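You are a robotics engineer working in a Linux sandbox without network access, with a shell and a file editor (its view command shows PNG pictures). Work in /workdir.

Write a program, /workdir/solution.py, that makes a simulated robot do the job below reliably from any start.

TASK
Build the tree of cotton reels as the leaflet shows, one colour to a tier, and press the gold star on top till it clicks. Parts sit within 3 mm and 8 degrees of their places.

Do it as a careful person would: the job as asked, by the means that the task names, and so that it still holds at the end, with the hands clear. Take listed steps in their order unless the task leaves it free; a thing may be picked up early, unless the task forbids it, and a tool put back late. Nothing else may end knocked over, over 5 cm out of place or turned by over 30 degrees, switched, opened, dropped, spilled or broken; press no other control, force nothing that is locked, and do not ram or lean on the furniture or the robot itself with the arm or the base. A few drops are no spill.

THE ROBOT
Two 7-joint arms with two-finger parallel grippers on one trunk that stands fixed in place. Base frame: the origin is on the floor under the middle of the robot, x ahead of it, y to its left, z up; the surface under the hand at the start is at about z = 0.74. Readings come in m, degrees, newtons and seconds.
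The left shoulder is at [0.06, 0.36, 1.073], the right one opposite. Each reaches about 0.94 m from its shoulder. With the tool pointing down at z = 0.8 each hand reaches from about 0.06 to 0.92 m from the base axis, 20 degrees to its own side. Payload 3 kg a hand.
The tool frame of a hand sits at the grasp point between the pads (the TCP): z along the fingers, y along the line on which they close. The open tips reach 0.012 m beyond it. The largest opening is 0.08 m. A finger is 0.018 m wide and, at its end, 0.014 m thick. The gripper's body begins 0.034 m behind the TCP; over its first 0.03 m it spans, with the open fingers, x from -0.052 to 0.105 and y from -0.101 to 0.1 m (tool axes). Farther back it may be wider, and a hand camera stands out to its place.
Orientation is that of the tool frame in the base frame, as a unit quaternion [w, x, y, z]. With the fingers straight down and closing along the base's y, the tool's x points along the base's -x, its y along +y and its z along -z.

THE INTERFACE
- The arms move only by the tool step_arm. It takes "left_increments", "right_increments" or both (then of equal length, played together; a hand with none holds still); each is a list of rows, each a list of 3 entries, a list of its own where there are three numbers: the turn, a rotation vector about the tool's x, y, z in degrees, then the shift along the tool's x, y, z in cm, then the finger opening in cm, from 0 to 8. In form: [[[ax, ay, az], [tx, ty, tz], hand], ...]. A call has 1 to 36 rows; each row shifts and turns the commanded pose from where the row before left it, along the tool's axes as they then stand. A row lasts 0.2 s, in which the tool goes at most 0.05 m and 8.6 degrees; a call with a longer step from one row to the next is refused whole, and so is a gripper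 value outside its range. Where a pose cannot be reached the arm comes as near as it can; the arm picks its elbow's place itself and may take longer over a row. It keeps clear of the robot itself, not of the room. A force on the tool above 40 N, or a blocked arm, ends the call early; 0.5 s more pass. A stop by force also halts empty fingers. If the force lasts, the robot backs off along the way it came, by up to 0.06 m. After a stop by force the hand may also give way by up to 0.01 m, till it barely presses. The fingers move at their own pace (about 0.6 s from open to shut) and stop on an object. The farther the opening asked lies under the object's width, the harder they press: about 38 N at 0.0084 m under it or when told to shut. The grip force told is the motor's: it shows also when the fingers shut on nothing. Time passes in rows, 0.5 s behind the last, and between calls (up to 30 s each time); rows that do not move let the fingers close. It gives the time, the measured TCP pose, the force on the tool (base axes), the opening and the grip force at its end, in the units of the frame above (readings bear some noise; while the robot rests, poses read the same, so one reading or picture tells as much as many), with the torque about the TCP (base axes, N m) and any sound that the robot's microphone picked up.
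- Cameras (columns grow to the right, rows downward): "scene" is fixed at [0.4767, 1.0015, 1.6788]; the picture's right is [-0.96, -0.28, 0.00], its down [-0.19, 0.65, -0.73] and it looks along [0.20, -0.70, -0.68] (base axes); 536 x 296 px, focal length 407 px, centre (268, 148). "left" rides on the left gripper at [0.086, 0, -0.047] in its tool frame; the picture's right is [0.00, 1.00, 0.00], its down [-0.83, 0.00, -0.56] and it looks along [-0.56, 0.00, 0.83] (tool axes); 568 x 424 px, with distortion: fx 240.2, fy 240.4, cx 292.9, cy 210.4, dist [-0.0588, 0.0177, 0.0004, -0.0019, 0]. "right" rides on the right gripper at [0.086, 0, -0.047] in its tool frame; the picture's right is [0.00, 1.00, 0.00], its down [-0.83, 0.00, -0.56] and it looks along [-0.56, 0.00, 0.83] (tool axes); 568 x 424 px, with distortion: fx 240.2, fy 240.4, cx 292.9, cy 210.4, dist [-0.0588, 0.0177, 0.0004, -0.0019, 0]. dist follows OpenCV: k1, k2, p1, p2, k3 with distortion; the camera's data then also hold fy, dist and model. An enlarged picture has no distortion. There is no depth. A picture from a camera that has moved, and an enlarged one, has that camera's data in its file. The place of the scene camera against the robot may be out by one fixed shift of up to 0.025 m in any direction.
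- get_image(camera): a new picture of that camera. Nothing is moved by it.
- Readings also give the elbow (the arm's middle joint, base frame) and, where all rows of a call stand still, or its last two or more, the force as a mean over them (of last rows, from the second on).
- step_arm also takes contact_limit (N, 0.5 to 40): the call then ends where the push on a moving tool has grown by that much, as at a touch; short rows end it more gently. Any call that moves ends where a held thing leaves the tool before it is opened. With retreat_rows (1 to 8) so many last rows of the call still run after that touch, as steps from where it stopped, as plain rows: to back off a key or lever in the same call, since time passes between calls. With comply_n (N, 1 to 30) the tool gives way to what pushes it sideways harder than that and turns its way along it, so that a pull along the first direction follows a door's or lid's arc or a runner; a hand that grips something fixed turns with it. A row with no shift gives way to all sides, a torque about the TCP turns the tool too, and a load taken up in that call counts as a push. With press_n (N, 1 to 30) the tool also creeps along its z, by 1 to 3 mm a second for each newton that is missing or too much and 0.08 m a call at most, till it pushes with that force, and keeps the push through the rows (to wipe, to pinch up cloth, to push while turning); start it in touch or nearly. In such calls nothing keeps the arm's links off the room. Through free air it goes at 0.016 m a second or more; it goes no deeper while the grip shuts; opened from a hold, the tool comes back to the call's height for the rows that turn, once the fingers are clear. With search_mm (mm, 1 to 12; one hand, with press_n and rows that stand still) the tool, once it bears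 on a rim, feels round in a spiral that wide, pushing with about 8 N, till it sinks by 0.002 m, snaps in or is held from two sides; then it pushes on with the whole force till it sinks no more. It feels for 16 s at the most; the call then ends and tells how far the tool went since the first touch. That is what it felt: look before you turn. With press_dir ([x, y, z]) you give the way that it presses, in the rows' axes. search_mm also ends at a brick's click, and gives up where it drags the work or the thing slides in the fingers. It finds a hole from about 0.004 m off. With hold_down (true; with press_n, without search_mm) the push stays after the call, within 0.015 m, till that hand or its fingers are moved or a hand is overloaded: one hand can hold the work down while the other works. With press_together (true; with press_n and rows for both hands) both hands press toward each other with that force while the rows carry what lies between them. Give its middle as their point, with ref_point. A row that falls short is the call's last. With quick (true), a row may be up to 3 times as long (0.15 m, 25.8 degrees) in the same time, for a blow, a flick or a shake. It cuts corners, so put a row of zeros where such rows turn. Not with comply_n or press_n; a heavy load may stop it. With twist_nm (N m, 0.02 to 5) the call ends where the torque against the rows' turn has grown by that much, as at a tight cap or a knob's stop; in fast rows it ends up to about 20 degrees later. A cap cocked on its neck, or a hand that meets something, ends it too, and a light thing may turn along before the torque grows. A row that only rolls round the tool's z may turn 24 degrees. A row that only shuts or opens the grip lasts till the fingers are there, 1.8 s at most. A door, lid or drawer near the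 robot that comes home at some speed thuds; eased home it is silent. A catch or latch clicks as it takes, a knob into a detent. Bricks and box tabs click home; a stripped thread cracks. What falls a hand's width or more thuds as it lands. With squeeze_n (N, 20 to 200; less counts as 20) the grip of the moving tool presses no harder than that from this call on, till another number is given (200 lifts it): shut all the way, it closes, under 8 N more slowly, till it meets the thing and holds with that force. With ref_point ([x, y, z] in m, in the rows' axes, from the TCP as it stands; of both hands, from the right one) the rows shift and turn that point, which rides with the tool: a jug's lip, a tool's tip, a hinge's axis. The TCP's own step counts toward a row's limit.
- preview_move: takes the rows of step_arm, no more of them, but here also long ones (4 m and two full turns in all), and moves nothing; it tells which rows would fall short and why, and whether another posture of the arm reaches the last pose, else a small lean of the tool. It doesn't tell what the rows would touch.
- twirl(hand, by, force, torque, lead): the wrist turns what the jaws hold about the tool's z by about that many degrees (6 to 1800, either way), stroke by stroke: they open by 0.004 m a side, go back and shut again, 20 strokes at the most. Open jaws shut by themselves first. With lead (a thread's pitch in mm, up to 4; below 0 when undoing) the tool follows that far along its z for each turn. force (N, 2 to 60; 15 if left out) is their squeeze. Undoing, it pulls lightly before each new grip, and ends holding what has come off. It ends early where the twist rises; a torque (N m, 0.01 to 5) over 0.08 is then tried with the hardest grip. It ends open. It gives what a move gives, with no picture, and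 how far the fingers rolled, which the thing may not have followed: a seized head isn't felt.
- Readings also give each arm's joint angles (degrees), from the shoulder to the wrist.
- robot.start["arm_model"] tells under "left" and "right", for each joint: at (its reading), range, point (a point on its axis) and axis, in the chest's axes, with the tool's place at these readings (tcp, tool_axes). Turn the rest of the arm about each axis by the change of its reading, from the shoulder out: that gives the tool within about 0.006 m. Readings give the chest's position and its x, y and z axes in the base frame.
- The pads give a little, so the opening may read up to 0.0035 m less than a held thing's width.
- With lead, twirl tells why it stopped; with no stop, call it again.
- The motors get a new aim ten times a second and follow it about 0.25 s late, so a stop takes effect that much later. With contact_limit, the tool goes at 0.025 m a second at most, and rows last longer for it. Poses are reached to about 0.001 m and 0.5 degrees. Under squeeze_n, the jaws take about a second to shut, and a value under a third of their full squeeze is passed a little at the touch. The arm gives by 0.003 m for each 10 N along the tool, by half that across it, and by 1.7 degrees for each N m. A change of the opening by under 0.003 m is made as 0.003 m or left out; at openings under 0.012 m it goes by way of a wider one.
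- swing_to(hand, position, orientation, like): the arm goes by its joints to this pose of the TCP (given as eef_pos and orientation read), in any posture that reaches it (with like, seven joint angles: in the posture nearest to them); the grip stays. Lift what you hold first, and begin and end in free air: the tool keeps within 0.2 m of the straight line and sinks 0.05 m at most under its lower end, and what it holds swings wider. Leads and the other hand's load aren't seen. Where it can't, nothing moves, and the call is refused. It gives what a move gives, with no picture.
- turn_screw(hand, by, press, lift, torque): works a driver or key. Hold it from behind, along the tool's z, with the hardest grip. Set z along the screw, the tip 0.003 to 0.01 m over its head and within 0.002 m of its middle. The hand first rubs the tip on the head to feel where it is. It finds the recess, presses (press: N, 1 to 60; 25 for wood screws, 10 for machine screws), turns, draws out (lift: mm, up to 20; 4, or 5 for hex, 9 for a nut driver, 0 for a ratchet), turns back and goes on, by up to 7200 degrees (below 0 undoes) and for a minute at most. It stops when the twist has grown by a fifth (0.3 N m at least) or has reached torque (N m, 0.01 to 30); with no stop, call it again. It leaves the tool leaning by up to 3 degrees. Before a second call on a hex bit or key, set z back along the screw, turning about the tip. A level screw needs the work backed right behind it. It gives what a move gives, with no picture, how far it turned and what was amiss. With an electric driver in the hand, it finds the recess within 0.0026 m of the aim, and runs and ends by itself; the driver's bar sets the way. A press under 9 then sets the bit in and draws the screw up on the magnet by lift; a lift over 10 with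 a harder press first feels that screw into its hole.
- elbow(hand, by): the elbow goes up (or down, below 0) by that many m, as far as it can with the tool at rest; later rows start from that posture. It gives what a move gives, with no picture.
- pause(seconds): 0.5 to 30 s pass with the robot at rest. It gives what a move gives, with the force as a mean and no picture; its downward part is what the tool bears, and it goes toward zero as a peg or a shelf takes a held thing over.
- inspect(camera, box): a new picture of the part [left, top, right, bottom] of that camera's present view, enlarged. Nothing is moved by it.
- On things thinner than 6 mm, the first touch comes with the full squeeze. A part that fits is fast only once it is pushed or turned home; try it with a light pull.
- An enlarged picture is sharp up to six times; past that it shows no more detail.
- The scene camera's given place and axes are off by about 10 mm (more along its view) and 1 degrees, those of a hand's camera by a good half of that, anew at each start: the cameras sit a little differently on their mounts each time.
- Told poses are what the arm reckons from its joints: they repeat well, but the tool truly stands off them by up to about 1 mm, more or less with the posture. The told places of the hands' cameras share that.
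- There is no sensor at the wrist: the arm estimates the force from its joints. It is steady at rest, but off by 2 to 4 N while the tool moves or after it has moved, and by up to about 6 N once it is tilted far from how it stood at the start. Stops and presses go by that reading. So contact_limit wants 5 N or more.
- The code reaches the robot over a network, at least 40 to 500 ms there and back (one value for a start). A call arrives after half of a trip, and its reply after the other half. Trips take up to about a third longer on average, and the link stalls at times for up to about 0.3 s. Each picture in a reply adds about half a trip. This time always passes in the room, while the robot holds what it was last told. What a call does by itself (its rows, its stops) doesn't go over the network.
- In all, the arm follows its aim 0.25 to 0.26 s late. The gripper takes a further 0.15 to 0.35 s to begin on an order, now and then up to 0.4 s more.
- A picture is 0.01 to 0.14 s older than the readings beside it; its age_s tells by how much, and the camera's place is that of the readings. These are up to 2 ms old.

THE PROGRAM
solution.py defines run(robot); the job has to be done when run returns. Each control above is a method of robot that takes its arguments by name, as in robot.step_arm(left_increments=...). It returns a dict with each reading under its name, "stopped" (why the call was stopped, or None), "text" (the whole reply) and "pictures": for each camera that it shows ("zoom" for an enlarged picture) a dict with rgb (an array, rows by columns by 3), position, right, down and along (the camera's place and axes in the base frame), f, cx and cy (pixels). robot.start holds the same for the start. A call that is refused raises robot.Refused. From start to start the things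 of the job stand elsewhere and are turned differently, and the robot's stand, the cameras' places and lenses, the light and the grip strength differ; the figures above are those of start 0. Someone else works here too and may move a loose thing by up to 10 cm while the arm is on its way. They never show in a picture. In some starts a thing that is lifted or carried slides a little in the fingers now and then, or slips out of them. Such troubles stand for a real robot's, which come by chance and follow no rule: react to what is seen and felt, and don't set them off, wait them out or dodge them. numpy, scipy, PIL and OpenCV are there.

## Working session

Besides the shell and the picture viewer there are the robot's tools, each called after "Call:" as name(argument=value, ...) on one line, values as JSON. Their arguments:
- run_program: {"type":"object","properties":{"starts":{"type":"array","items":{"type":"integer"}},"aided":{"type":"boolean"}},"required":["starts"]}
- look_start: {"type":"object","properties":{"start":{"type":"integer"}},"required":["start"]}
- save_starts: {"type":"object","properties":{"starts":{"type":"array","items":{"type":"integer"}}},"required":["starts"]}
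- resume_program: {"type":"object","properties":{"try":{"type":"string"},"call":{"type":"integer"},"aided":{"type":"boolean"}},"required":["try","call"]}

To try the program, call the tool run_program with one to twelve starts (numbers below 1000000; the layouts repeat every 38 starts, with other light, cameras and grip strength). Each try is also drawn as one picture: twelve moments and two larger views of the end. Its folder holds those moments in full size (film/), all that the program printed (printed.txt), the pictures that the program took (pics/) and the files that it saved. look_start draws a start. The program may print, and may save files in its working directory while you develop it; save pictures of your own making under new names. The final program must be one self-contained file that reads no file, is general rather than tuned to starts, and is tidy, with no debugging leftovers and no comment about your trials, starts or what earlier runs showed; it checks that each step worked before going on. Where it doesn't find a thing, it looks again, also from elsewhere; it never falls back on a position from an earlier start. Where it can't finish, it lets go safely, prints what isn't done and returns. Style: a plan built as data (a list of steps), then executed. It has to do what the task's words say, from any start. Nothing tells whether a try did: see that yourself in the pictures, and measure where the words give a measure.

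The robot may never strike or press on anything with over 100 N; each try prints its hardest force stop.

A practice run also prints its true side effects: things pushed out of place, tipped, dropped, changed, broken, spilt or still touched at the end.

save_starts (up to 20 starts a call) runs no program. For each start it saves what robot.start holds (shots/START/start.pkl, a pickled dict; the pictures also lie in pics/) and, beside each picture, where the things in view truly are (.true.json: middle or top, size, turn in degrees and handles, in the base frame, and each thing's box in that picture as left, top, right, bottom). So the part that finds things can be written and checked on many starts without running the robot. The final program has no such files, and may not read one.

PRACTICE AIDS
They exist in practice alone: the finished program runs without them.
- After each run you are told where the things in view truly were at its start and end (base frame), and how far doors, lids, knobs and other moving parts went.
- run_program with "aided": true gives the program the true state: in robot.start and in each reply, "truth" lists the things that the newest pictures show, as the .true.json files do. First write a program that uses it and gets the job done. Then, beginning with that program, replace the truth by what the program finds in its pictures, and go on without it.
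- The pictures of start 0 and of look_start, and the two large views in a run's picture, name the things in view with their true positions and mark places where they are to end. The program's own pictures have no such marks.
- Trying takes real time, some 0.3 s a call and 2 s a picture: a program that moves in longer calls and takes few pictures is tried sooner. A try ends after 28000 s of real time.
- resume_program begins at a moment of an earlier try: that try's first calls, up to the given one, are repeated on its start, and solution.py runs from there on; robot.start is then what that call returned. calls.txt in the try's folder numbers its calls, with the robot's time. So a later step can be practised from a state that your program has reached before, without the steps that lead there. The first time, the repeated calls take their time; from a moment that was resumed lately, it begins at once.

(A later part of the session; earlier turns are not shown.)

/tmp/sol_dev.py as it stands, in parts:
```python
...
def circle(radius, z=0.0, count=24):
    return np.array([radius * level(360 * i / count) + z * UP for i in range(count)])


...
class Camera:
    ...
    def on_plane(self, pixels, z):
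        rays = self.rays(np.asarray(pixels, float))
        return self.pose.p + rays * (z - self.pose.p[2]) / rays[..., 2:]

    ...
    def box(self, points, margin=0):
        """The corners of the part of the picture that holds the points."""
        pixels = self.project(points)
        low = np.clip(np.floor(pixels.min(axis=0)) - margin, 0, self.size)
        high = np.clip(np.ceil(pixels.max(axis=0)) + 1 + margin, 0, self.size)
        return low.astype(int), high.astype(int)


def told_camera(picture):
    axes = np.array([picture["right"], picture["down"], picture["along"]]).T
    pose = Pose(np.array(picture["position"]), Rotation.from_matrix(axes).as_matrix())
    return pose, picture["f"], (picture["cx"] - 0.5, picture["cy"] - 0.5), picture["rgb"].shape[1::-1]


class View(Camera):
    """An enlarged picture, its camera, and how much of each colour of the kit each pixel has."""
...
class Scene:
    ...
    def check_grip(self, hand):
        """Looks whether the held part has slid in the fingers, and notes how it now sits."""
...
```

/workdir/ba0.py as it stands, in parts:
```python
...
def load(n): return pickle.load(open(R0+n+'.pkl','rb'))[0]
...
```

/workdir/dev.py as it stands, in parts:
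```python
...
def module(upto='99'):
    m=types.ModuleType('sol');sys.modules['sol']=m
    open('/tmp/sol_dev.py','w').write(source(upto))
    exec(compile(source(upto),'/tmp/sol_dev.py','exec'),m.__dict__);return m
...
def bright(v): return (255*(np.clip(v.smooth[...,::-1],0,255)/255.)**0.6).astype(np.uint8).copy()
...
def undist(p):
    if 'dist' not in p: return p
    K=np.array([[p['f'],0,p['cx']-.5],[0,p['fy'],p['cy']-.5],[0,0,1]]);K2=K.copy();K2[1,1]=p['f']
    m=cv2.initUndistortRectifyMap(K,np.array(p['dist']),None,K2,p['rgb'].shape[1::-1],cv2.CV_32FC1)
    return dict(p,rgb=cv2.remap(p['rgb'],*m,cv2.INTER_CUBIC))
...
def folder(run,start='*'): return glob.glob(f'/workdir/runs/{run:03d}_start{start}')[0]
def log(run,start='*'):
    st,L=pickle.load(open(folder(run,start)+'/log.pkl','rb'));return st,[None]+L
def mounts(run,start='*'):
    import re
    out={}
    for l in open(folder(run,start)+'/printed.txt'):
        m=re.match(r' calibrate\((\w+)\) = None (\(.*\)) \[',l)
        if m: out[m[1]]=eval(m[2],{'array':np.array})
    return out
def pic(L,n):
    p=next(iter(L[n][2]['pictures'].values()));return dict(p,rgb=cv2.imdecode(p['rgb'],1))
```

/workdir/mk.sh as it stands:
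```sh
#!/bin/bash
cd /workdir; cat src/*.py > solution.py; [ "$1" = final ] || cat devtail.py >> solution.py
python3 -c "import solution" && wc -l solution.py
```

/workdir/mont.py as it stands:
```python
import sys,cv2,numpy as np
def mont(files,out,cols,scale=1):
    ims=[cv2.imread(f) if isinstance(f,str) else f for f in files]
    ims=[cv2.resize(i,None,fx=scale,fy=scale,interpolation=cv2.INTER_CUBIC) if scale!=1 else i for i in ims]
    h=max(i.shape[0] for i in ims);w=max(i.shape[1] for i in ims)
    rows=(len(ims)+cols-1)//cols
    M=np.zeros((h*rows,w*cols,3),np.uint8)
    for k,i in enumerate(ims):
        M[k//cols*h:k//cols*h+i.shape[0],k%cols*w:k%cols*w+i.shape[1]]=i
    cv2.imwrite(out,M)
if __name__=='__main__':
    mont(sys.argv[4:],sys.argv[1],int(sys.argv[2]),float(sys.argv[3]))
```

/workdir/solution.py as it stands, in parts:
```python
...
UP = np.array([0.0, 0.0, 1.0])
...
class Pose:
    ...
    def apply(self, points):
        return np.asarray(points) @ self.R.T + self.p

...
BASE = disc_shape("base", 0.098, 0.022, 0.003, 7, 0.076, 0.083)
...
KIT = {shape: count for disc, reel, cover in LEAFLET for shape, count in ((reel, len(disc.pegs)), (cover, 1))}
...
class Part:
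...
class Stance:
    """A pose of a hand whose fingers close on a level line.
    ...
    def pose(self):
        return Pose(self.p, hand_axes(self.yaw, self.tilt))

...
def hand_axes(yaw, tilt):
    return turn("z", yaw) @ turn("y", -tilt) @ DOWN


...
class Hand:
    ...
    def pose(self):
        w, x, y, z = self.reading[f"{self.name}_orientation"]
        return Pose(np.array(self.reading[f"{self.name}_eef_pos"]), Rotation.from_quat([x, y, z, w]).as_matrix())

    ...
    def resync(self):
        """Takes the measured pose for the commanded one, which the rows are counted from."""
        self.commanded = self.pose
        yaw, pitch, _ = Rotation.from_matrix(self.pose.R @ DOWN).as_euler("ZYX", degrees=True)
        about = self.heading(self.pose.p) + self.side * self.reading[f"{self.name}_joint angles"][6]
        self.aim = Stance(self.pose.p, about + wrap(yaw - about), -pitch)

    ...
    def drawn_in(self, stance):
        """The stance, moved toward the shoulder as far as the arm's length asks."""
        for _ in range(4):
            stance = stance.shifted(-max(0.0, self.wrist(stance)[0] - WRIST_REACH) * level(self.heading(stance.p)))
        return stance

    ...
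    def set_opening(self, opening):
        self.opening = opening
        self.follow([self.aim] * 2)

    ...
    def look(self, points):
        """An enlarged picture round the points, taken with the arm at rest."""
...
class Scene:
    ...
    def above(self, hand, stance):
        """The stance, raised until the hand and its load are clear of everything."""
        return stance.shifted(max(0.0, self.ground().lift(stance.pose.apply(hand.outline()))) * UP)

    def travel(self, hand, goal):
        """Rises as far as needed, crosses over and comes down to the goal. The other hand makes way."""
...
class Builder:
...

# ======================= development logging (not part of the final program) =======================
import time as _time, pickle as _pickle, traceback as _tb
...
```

```bash
cd /workdir && ls shots | tr '\n' ' '; ls shots/1 shots/1/pics; cat > t12.py <<'E'
from dev import *
import os
from mont import mont
rows=[]
for s in sorted(map(int,os.listdir('shots'))):
    st=pickle.load(open(f'shots/{s}/start.pkl','rb'))
    out=[]
    for h in ('left','right'):
        rgb=st['pictures'][h]['rgb'].astype(np.float32)
        lg=np.log(cv2.GaussianBlur(rgb,(0,0),1.5)+3);t=lg[...,::2]-lg[...,1:2]
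        out.append(np.median(t.reshape(-1,2),0))
        out.append(np.median(t[405:420,150:420].reshape(-1,2),0))
        out.append(np.median(np.vstack([t[345:360,120:135].reshape(-1,2),t[345:360,450:465].reshape(-1,2)]),0))
    print(s,np.round(np.concatenate(out),2))
mont([cv2.imread(f'shots/{s}/pics/000_{h}.png') if os.path.exists(f'shots/{s}/pics/000_{h}.png') else pickle.load(open(f'shots/{s}/start.pkl','rb'))['pictures'][h]['rgb'][...,::-1] for s in (1,2,3) for h in ('left','right')],'v/a.png',3,1)
E
python3 t12.py
```

```text
0 1 10 11 12 13 14 15 16 17 18 19 2 20 21 22 23 24 25 26 27 28 29 3 30 31 32 33 34 35 36 37 4 5 6 7 8 9 shots/1:
pics
start.pkl

shots/1/pics:
000_left.json
000_left.png
000_left.true.json
000_right.json
000_right.png
000_right.true.json
000_scene.json
000_scene.png
000_scene.true.json
0 [ 0.06 -0.06  0.07 -0.13  0.02 -0.07  0.01 -0.03  0.03 -0.08 -0.01 -0.06]
1 [ 0.13 -0.04  0.12 -0.04  0.1  -0.04 -0.03  0.04 -0.02  0.02 -0.03  0.02]
2 [ 0.01  0.15  0.03  0.08 -0.07  0.2   0.04 -0.06  0.05 -0.1   0.01 -0.05]
3 [-0.01 -0.01 -0.01 -0.06 -0.08  0.03  0.01 -0.01  0.02 -0.06 -0.03 -0.01]
4 [ 0.02  0.01  0.03 -0.07 -0.04 -0.    0.02 -0.01  0.02 -0.06  0.01 -0.06]
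5 [ 0.04 -0.06  0.04 -0.11 -0.01 -0.07  0.07 -0.08  0.08 -0.13  0.02 -0.08]
6 [ 0.01 -0.01  0.02 -0.07 -0.04 -0.02 -0.07  0.02 -0.05 -0.02 -0.07 -0.01]
7 [-0.   -0.01 -0.01 -0.02 -0.03 -0.02  0.02 -0.04  0.05 -0.09  0.02 -0.06]
8 [ 0.12 -0.12  0.1  -0.15  0.06 -0.08  0.11 -0.08  0.1  -0.11  0.07 -0.09]
9 [ 0.02 -0.03  0.03 -0.09 -0.01 -0.05  0.02 -0.01  0.03 -0.07  0.   -0.04]
10 [ 0.03 -0.03  0.04 -0.09 -0.04  0.01 -0.01  0.01  0.   -0.04 -0.05  0.02]
11 [ 0.05 -0.05  0.06 -0.12  0.01 -0.06  0.03 -0.05  0.03 -0.08  0.03 -0.09]
12 [ 0.06 -0.03  0.06 -0.09 -0.02  0.01  0.03 -0.02  0.04 -0.08  0.02 -0.03]
13 [ 0.02 -0.05  0.04 -0.12 -0.02 -0.06  0.04 -0.06  0.05 -0.12  0.01 -0.08]
14 [ 0.04  0.02  0.03 -0.01  0.01 -0.01  0.    0.01  0.01 -0.01  0.02 -0.02]
15 [-0.   -0.02  0.01 -0.09 -0.05 -0.02  0.01 -0.04  0.02 -0.06  0.   -0.05]
16 [ 0.01 -0.05 -0.06  0.01 -0.04 -0.02  0.03 -0.06  0.04 -0.1  -0.02 -0.05]
17 [ 0.03  0.    0.02 -0.04 -0.06  0.04  0.02 -0.    0.02 -0.04  0.02 -0.04]
18 [-0.01  0.   -0.01 -0.04 -0.04 -0.02  0.03 -0.04  0.03 -0.06  0.02 -0.09]
19 [ 0.01 -0.02 -0.02 -0.03 -0.04 -0.02 -0.02 -0.   -0.01 -0.04 -0.04 -0.02]
20 [ 0.03 -0.04  0.03 -0.09 -0.   -0.06  0.02 -0.04  0.03 -0.08  0.   -0.05]
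21 [-0.02  0.03 -0.01 -0.03 -0.04  0.03 -0.08  0.06 -0.07  0.03 -0.1   0.05]
22 [ 0.09 -0.06  0.1  -0.12  0.05 -0.05  0.02 -0.01  0.02 -0.06  0.01 -0.03]
23 [ 0.02 -0.   -0.04  0.04 -0.06  0.04  0.02 -0.03  0.02 -0.06 -0.02 -0.02]
24 [ 0.04 -0.03  0.05 -0.09 -0.02 -0.01  0.02 -0.02  0.04 -0.06 -0.02 -0.  ]
25 [ 0.08 -0.1   0.08 -0.16 -0.   -0.03  0.03 -0.04  0.03 -0.07 -0.02 -0.02]
26 [-0.03  0.   -0.03 -0.01 -0.06 -0.01 -0.01 -0.   -0.01 -0.03 -0.02 -0.02]
27 [ 0.04 -0.06  0.05 -0.13 -0.03 -0.03 -0.03 -0.01 -0.02 -0.06 -0.05 -0.04]
28 [ 0.04  0.04  0.03  0.03 -0.02  0.06  0.02  0.02  0.03 -0.03 -0.01  0.01]
29 [ 0.03 -0.03  0.03 -0.1  -0.02 -0.04  0.07 -0.04  0.06 -0.09  0.04 -0.08]
30 [ 0.04 -0.06  0.04 -0.12  0.01 -0.08  0.07 -0.08  0.09 -0.15  0.02 -0.04]
31 [ 0.07 -0.03  0.05 -0.02  0.03 -0.03  0.05 -0.04  0.06 -0.09  0.04 -0.05]
32 [ 0.07 -0.05  0.07 -0.11  0.04 -0.06  0.05 -0.04  0.05 -0.09  0.03 -0.06]
33 [ 0.01 -0.02  0.02 -0.06 -0.02 -0.03 -0.02 -0.    0.01 -0.06  0.   -0.05]
34 [ 0.02 -0.08 -0.05 -0.02 -0.07 -0.02  0.03 -0.06  0.05 -0.12 -0.01 -0.05]
35 [ 0.07 -0.09  0.07 -0.14  0.04 -0.11  0.04 -0.11  0.04 -0.12  0.03 -0.12]
36 [ 0.06 -0.06  0.08 -0.11  0.04 -0.07  0.02 -0.06  0.02 -0.07  0.01 -0.07]
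37 [ 0.05 -0.06  0.05 -0.08  0.03 -0.08  0.   -0.01  0.01 -0.04 -0.02 -0.03]
```

View /workdir/v/a.png

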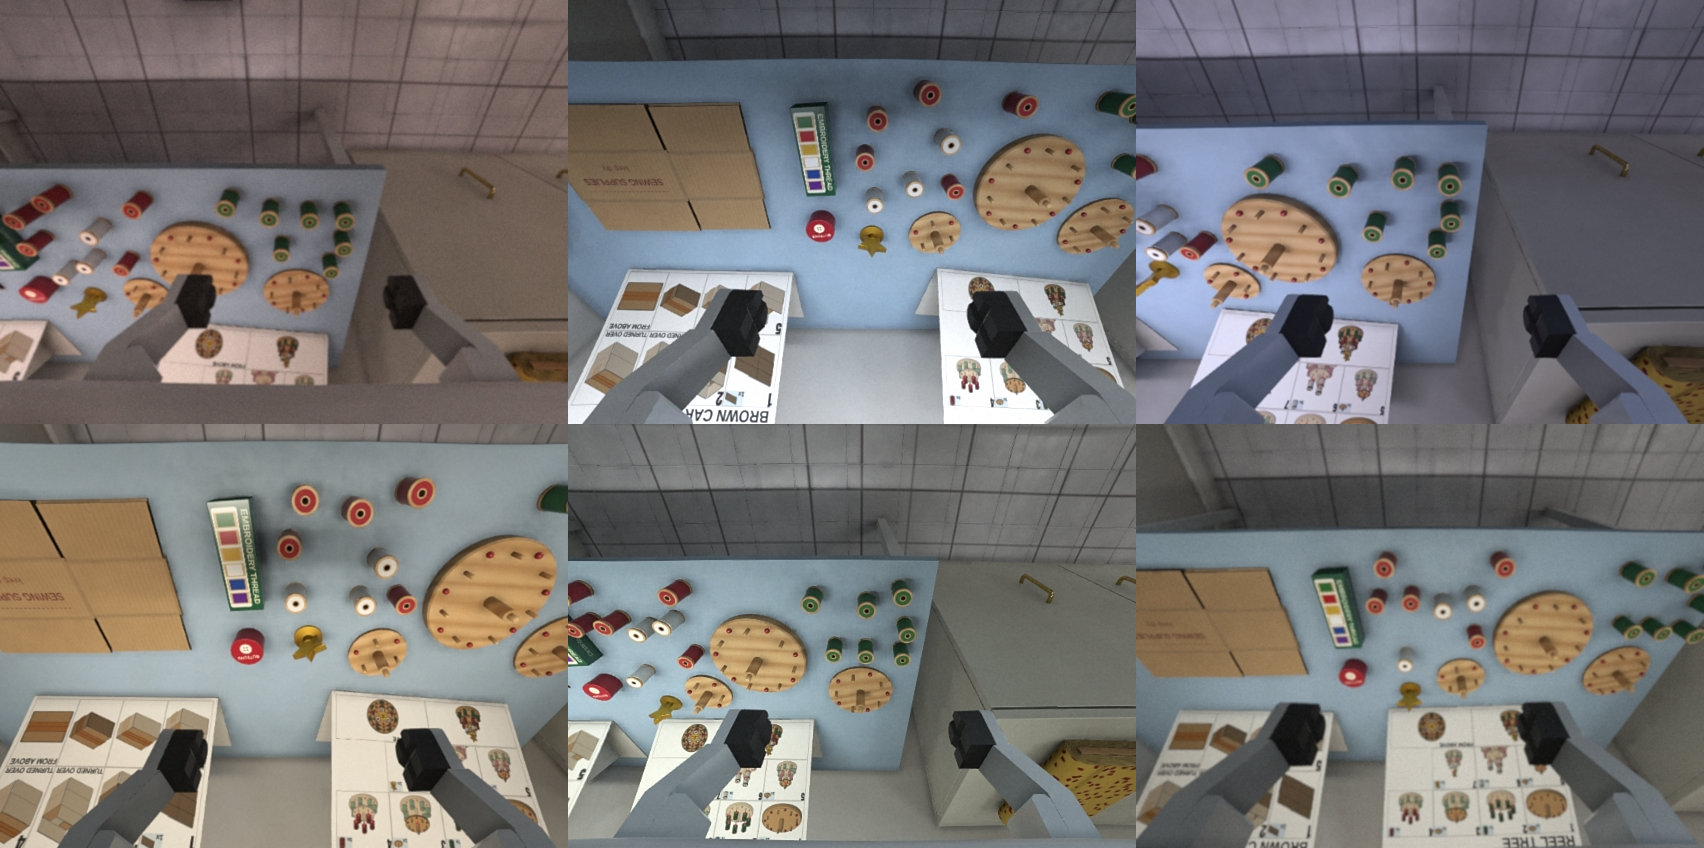

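```bash
cd /workdir && cat > t12.py <<'E'
from dev import *
from mont import mont
ims=[]
for s,h in ((2,'left'),(2,'scene'),(3,'left'),(1,'left')):
    st=pickle.load(open(f'shots/{s}/start.pkl','rb'))
    p=undist(st['pictures'][h]);im=(255*(p['rgb'][...,::-1]/255.)**0.6).astype(np.uint8).copy()
    im=cv2.resize(im,None,fx=1.6,fy=1.6,interpolation=cv2.INTER_CUBIC)
    for x in range(0,568,50): cv2.putText(im,str(x),(int(x*1.6),12),0,0.4,(0,255,255));cv2.line(im,(int(x*1.6),0),(int(x*1.6),5),(0,255,255))
    for y in range(0,424,50): cv2.putText(im,str(y),(0,int(y*1.6)),0,0.4,(0,255,255))
    c=np.zeros((680,910,3),np.uint8);c[:im.shape[0],:im.shape[1]]=im;ims.append(c)
mont(ims,'v/a.png',2,1)
E
python3 t12.py
```

```text
(no output)
```

View /workdir/v/a.png

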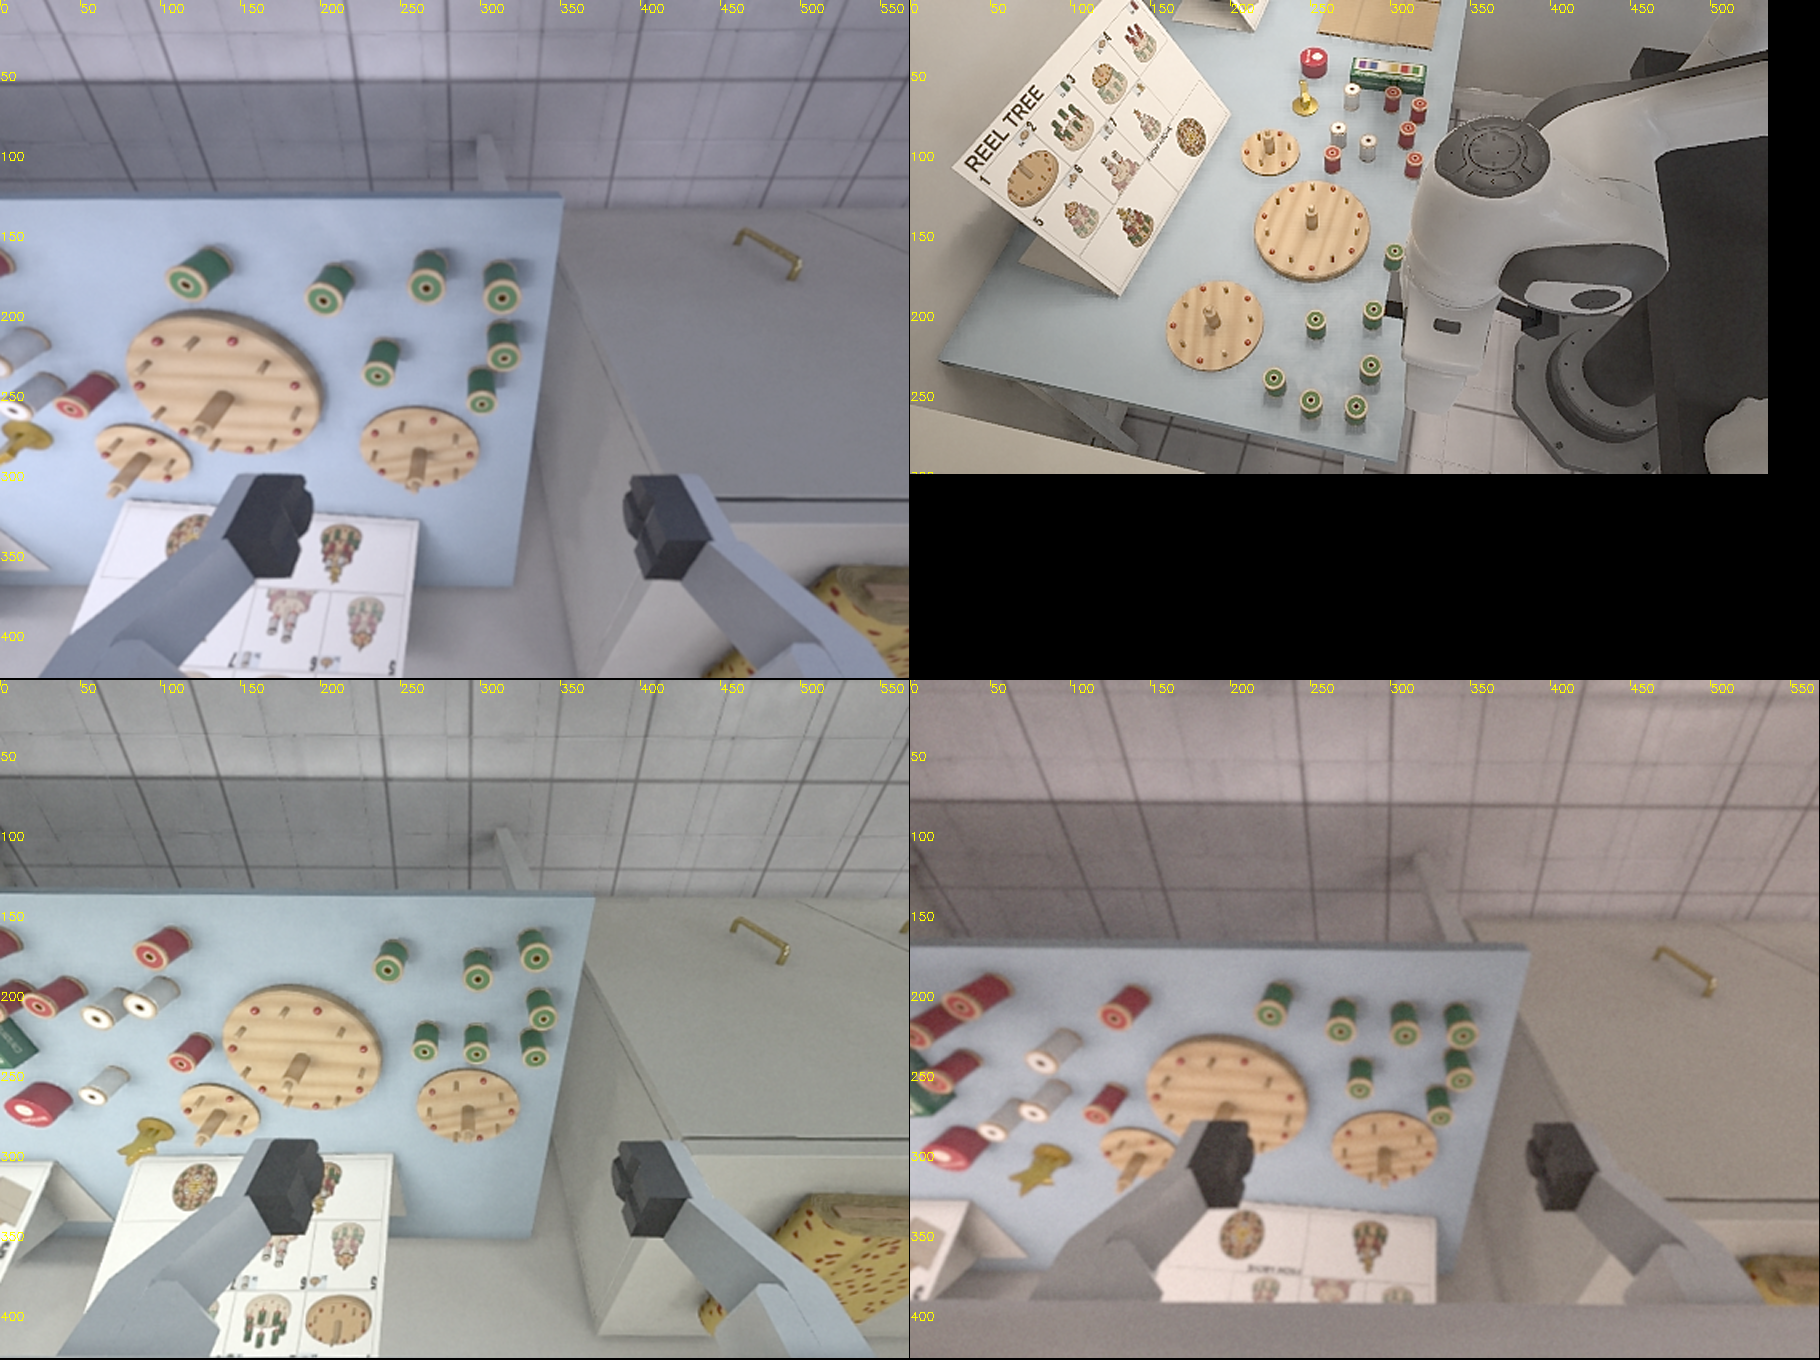

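```bash
cd /workdir && cat > t12.py <<'E'
from dev import *
S=module()
for s,fl,tb in ((2,(335,131),[(351,124),(320,368)]),(3,(348,136),[(371,135),(332,348)]),(1,(347,149),[(386,168),(345,368)])):
    st=pickle.load(open(f'shots/{s}/start.pkl','rb'));c=S.Camera(*S.told_camera(st['pictures']['left']))
    print(c.on_plane([fl],0).round(3),c.on_plane(tb,0.74).round(3))
E
python3 t12.py
```

```text
[[0.767 0.569 0.   ]] [[0.546 0.46  0.74 ]
 [1.246 0.463 0.74 ]]
[[0.78  0.593 0.   ]] [[0.549 0.458 0.74 ]
 [1.234 0.457 0.74 ]]
[[0.785 0.562 0.   ]] [[0.547 0.453 0.74 ]
 [1.214 0.472 0.74 ]]
```

```bash
cd /workdir && cat > sc.py <<'E'
import re,sys,glob,collections,numpy as np
d=collections.defaultdict(list)
for f in [f for r in sys.argv[1:] for f in glob.glob(f'/workdir/runs/{r}_*/printed.txt')]:
    for l in open(f):
        if l.startswith(' find_parts:'):
            for m in re.finditer(r'<([a-z ]+) (\[.*?\]) y\S+ l(\d+) s([\d.]+)>',l): d['find '+m[1]+(' lying' if int(m[3])>30 else '')].append((float(m[4]),m[2],f.split('/')[-2]))
        m=re.match(r' look_at\(\w+ <([a-z ]+) .*= Fit\((\[.*?\]).* s([\d.]+)\)',l)
        if m: d['look '+m[1]].append((float(m[3]),m[2],f.split('/')[-2]))
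        m=re.match(r' follow_disc\(\w+ <([a-z ]+) .*= \w+ Fit\((\[.*?\]).* s([\d.]+)\)',l)
        if m: d['follow '+m[1]].append((float(m[3]),m[2],f.split('/')[-2]))
        m=re.match(r' check_grip.* scores (\[.*?\]) held <([a-z ]+) ',l)
        if m: d['grip '+m[2]].append((max(eval(m[1])),'',f.split('/')[-2]))
for k in sorted(d):
    v=sorted(d[k]);print(k,len(v),'median %.2f'%np.median([x[0] for x in v]),[x for x in v[:5] if x[0]<0.7] or v[0][0])
E
python3 sc.py 012
```

```text
find base 25 median 0.86 0.77
find green reel 79 median 0.88 0.79
find large tier 9 median 0.87 0.83
find red reel 39 median 0.82 0.72
find small tier 9 median 0.82 [(0.45, '[0.809 0.325 0.74 ]', '012_start4'), (0.55, '[0.772 0.162 0.739]', '012_start2')]
find star 12 median 0.92 0.8
find white reel 33 median 0.83 [(0.62, '[ 0.753 -0.068  0.74 ]', '012_start4'), (0.68, '[ 0.746 -0.087  0.739]', '012_start2'), (0.68, '[ 0.784 -0.141  0.74 ]', '012_start4')]
follow base 20 median 0.89 0.7
follow large tier 13 median 0.94 0.79
follow small tier 10 median 0.91 0.75
grip green reel 13 median 0.94 0.88
grip large tier 2 median 0.78 0.73
grip red reel 5 median 0.91 0.91
grip small tier 1 median 0.78 0.78
grip star 2 median 0.89 0.88
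grip white reel 3 median 0.76 [(0.54, '', '012_start2')]
look green reel 52 median 0.93 [(0.0, '[0.6719 0.4162 0.7402]', '012_start4'), (0.0, '[0.6719 0.4162 0.7402]', '012_start4'), (0.0, '[0.6719 0.4162 0.7402]', '012_start4'), (0.0, '[0.6719 0.4162 0.7402]', '012_start4'), (0.0, '[0.6719 0.4162 0.7402]', '012_start4')]
look large tier 3 median 0.86 0.79
look red reel 15 median 0.92 0.83
look small tier 3 median 0.92 0.91
look star 5 median 0.91 0.77
look white reel 9 median 0.95 [(0.67, '[ 0.7466 -0.0881  0.7401]', '012_start2')]
```

```bash
cd /workdir && cat > t13.py <<'E'
from dev import *
from mont import mont
S=module();st,L=log(12,4);M=mounts(12,4)
ims=[]
for n in (174,192,195,202,236-34+13,218):
    if L[n][0]!='inspect': continue
    v=S.View(pic(L,n),*M['left'])
    lo,hi=v.box(np.array([0.732,0.354,0.756])+S.circle(0.04))
    if np.all(hi-lo>20): ims.append(cv2.resize(bright(v)[lo[1]:hi[1],lo[0]:hi[0]],(450,450),interpolation=cv2.INTER_CUBIC))
for n in (193,196,199,200,203):
    print(n,list(L[n][2]['pictures']))
    for k,p in L[n][2]['pictures'].items():
        if k=='left':
            p=undist(dict(p,rgb=cv2.imdecode(p['rgb'],1)));v=S.View(p,*M['left'])
            lo,hi=v.box(np.array([0.732,0.354,0.756])+S.circle(0.04))
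            if np.all(hi-lo>20): ims.append(cv2.resize(bright(v)[lo[1]:hi[1],lo[0]:hi[0]],(450,450),interpolation=cv2.INTER_CUBIC))
mont(ims,'v/a.png',4,1)
E
python3 t13.py
```

```text
193 []
196 []
199 []
200 []
203 []
```

View /workdir/v/a.png

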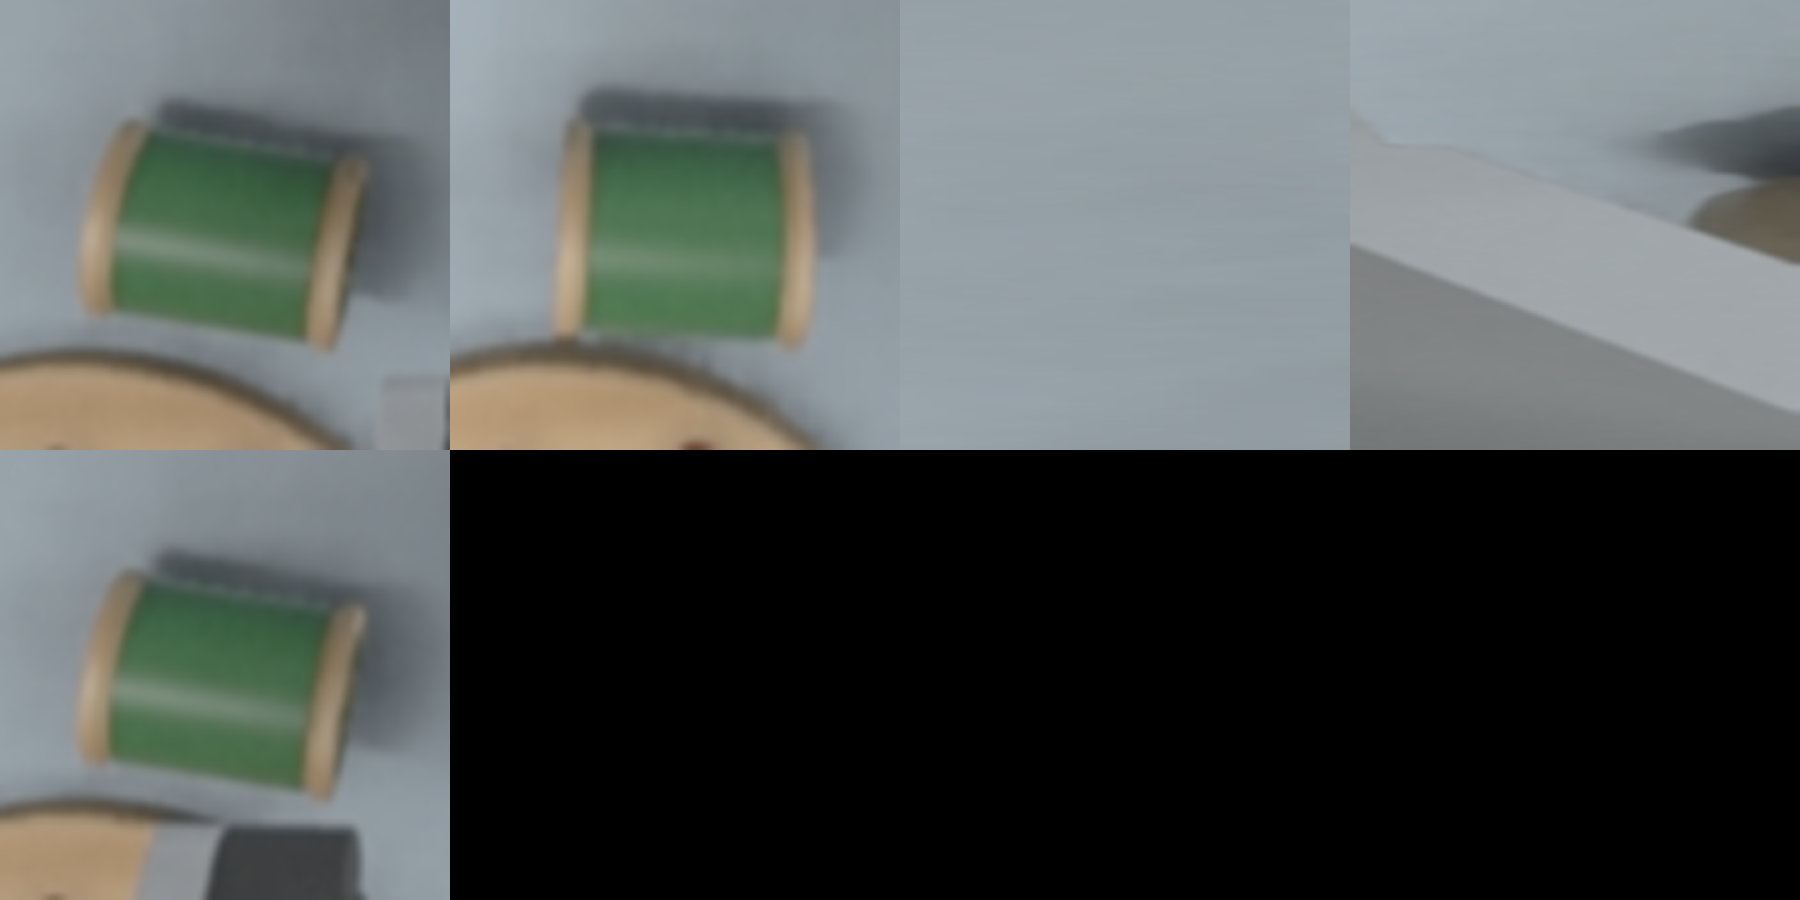

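```bash
cd /workdir && cat > resume.py <<'E'
"""resume.py RUN START CALL [script.py]: builds solution.py that goes on from that call of that try."""
import sys,pickle,base64,zlib,types,io,contextlib,copy,subprocess,os
import numpy as np,cv2
from dev import *
run,start,N=int(sys.argv[1]),sys.argv[2],int(sys.argv[3])
st,L=log(run,start)
src=open(folder(run,start)+'/solution.py').read().split('# ======================= development logging')[0]
m=types.ModuleType('old');sys.modules['old']=m;exec(compile(src,'old','exec'),m.__dict__)
class Stop(BaseException): pass
B=[];init=m.Builder.__init__
def hook(self,r): B.append(self);init(self,r)
m.Builder.__init__=hook
class Fake:
    start=st;n=0
    class Refused(Exception): pass
    def __getattr__(s,name):
        def call(**kw):
            s.n+=1;e=L[s.n];assert e[0]==name,(s.n,name,e[0])
            if s.n==N: raise Stop
            return dict(e[2],pictures={k:dict(p,rgb=cv2.imdecode(p['rgb'],1)) for k,p in e[2]['pictures'].items()})
        return call
out=io.StringIO()
try:
    with contextlib.redirect_stdout(out): m.run(Fake())
except Stop: pass
sc=B[0].scene
P=lambda p:p and (p.shape.name,p.pose.p,p.pose.R)
T=lambda s:(s.p,s.yaw,s.tilt)
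state=dict(start={k:v for k,v in st.items() if k!='pictures'},pics={h:dict(st['pictures'][h],rgb=cv2.imencode('.jpg',st['pictures'][h]['rgb'])[1]) for h in ('left','right')},
  step=out.getvalue().count('Done:'),table=sc.table,bare=sc.bare,stood=list(sc.stood),tree=[P(p) for p in sc.tree],loose=[P(p) for p in sc.loose],active=sc.hands.index(sc.active),
  hands=[dict(mount=h.mount,cast=h.cast,table_tint=h.table_tint,opening=h.opening,held=P(h.held),aim=T(h.aim),commanded=(h.commanded.p,h.commanded.R)) for h in sc.hands])
print('step',state['step'],'tree',len(sc.tree),'loose',len(sc.loose),'held',[h['held'] and h['held'][0] for h in state['hands']],L[N][0],L[N][2].get('stopped'))
blob=base64.b64encode(zlib.compress(pickle.dumps(state))).decode()
script=open(sys.argv[4]).read() if len(sys.argv)>4 else 'def script(builder, robot):\n    pass\n'
subprocess.run(['./mk.sh'])
open('solution.py','a').write(f'''
_STATE = {blob!r}
import base64 as _b64, zlib as _z
{script}
_init0, _plan0 = Builder.__init__, make_plan
def _init(self, robot):
    S = _pickle.loads(_z.decompress(_b64.b64decode(_STATE))); now = robot.start
    robot.start = dict(S['start'], pictures={{h: dict(p, rgb=cv2.imdecode(p['rgb'], 1)) for h, p in S['pics'].items()}})
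    _init0(self, robot); sc = self.scene
    shapes = {{s.name: s for s in (BASE, *KIT)}}
    P = lambda p: p and Part(shapes[p[0]], Pose(p[1], p[2]))
    sc.table, sc.bare, sc.stood = S['table'], S['bare'], S['stood']
    sc.tree, sc.loose, sc.active = [P(p) for p in S['tree']], [P(p) for p in S['loose']], sc.hands[S['active']]
    for h, s in zip(sc.hands, S['hands']):
        h.mount, h.cast, h.table_tint, h.opening, h.held = s['mount'], s['cast'], s['table_tint'], s['opening'], P(s['held'])
        h.aim, h.commanded, h.reading = Stance(*s['aim']), Pose(*s['commanded']), now
    if now.get('stopped'): sc.active.resync()
    self._step = S['step']; _B[0] = self
    self._more = script(self, robot)
def make_plan():
    b = _B[0]
    return [] if b._more is False else _plan0()[b._step:][:b._more]
Builder.__init__ = _init
''')
subprocess.run(['python3','-c','import solution'])
E
cat > s1.py <<'E'
def script(builder, robot):
    sc = builder.scene; h = sc.active
    h.held = None; h.set_opening(0.08)
    c = np.array([0.732, 0.354, 0.756])
    for yaw in (80, -100):
        axes = hand_axes(yaw, 20.0)
        st = Stance(c - axes @ h.eye.apply(0.2 * UP), yaw, 20.0)
        sc.travel(h, h.drawn_in(sc.above(h, st)))
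        h.look(c + circle(0.03))
    return False
E
python3 resume.py 12 4 168 s1.py; sed -n 166,170p runs/012_start4/calls.txt
```

```text
1489 solution.py
step 5 tree 5 loose 13 held ['green reel', None] step_arm stopped in row 4 (left hand): the held thing left the tool; the commanded pose is now the measured one
166 252.4 s pause
167 252.6 s inspect
168 254.2 s step_arm
169 255.1 s step_arm
170 256.5 s step_arm
```

Call:
resume_program(try="runs/012_start4", call=168)

```text
start 4: the program ran to its end; ended at 269 s after 7 calls; force stops 0; side effects: none; picture: runs/013_start4/film.png
truly, at the start (base frame, m): tree base middle [0.747, 0.12, 0.779], turned -90.0 degrees; green cotton reel middle [0.612, 0.411, 0.762], turned -58.0 degrees; green cotton reel middle [0.616, 0.33, 0.762], turned -29.0 degrees; green cotton reel middle [0.587, 0.206, 0.762], turned 22.0 degrees; green cotton reel middle [0.672, 0.416, 0.762], turned 48.0 degrees; green cotton reel middle [0.714, 0.343, 0.762], turned 95.0 degrees; green cotton reel middle [0.715, 0.258, 0.762], turned 144.0 degrees; green cotton reel middle [0.737, 0.406, 0.762], turned 168.0 degrees; large round tier middle [0.839, 0.33, 0.772], turned -81.0 degrees; red cotton reel middle [0.604, -0.183, 0.762], turned -118.0 degrees; red cotton reel middle [0.617, -0.107, 0.762], turned -88.0 degrees; red cotton reel middle [0.611, -0.006, 0.762], turned -70.0 degrees; red cotton reel middle [0.671, -0.184, 0.762], turned -1.0 degrees; red cotton reel middle [0.676, -0.114, 0.762], turned 1.0 degrees; small round tier middle [0.881, -0.035, 0.772], turned -75.0 degrees; white cotton reel middle [0.751, -0.067, 0.762], turned 75.0 degrees
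truly, at the end (base frame, m): tree base middle [0.745, 0.12, 0.779], turned -90.0 degrees; green cotton reel middle [0.612, 0.411, 0.762], turned -58.0 degrees; green cotton reel middle [0.761, 0.194, 0.784], turned -30.0 degrees; green cotton reel middle [0.813, 0.088, 0.784], turned -8.0 degrees; green cotton reel middle [0.672, 0.416, 0.762], turned 48.0 degrees; green cotton reel middle [0.762, 0.046, 0.784], turned 65.0 degrees; green cotton reel middle [0.813, 0.153, 0.784], turned -127.0 degrees; green cotton reel middle [0.732, 0.354, 0.756], turned 176.0 degrees; large round tier middle [0.839, 0.33, 0.772], turned -81.0 degrees; red cotton reel middle [0.604, -0.183, 0.762], turned -118.0 degrees; red cotton reel middle [0.617, -0.107, 0.762], turned -88.0 degrees; red cotton reel middle [0.611, -0.006, 0.762], turned -70.0 degrees; red cotton reel middle [0.671, -0.184, 0.762], turned -1.0 degrees; red cotton reel middle [0.676, -0.114, 0.762], turned 1.0 degrees; small round tier middle [0.881, -0.035, 0.772], turned -75.0 degrees; white cotton reel middle [0.751, -0.067, 0.762], turned 75.0 degrees
   #1 t255.8 l rows 2  -> [0.7324, 0.3797, 0.8496] F[-0.2, 3.1, -0.2] w0.0800 q[1, 37, -3, 98, 2, 44, -5] 
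   #2 t259.6 l rows 16  -> [0.7202, 0.2895, 0.8579] F[-1.1, 1.8, 0.9] w0.0800 q[38, 41, -32, 101, 0, 44, 93] 
   #4 t0.0 inspect {'camera': 'left', 'box': [241, 171, 343, 243]}
   #5 t267.2 l rows 28  -> [0.7427, 0.4176, 0.8573] F[-0.7, 1.2, 0.0] w0.0800 q[-41, 52, 42, 88, -15, 58, -101] 
   #7 t0.0 inspect {'camera': 'left', 'box': [242, 172, 345, 244]}
calls 7 cpu 0.563692091
```

```bash
cd /workdir && cat > t13.py <<'E'
from dev import *
from mont import mont
S=module();st,L=log(13,4);M=mounts(12,4)
ims=[]
for n in (4,7):
    v=S.View(pic(L,n),*M['left']);ims.append(bright(v))
mont(ims,'v/a.png',2,1.6)
E
python3 t13.py
```

```text
(no output)
```

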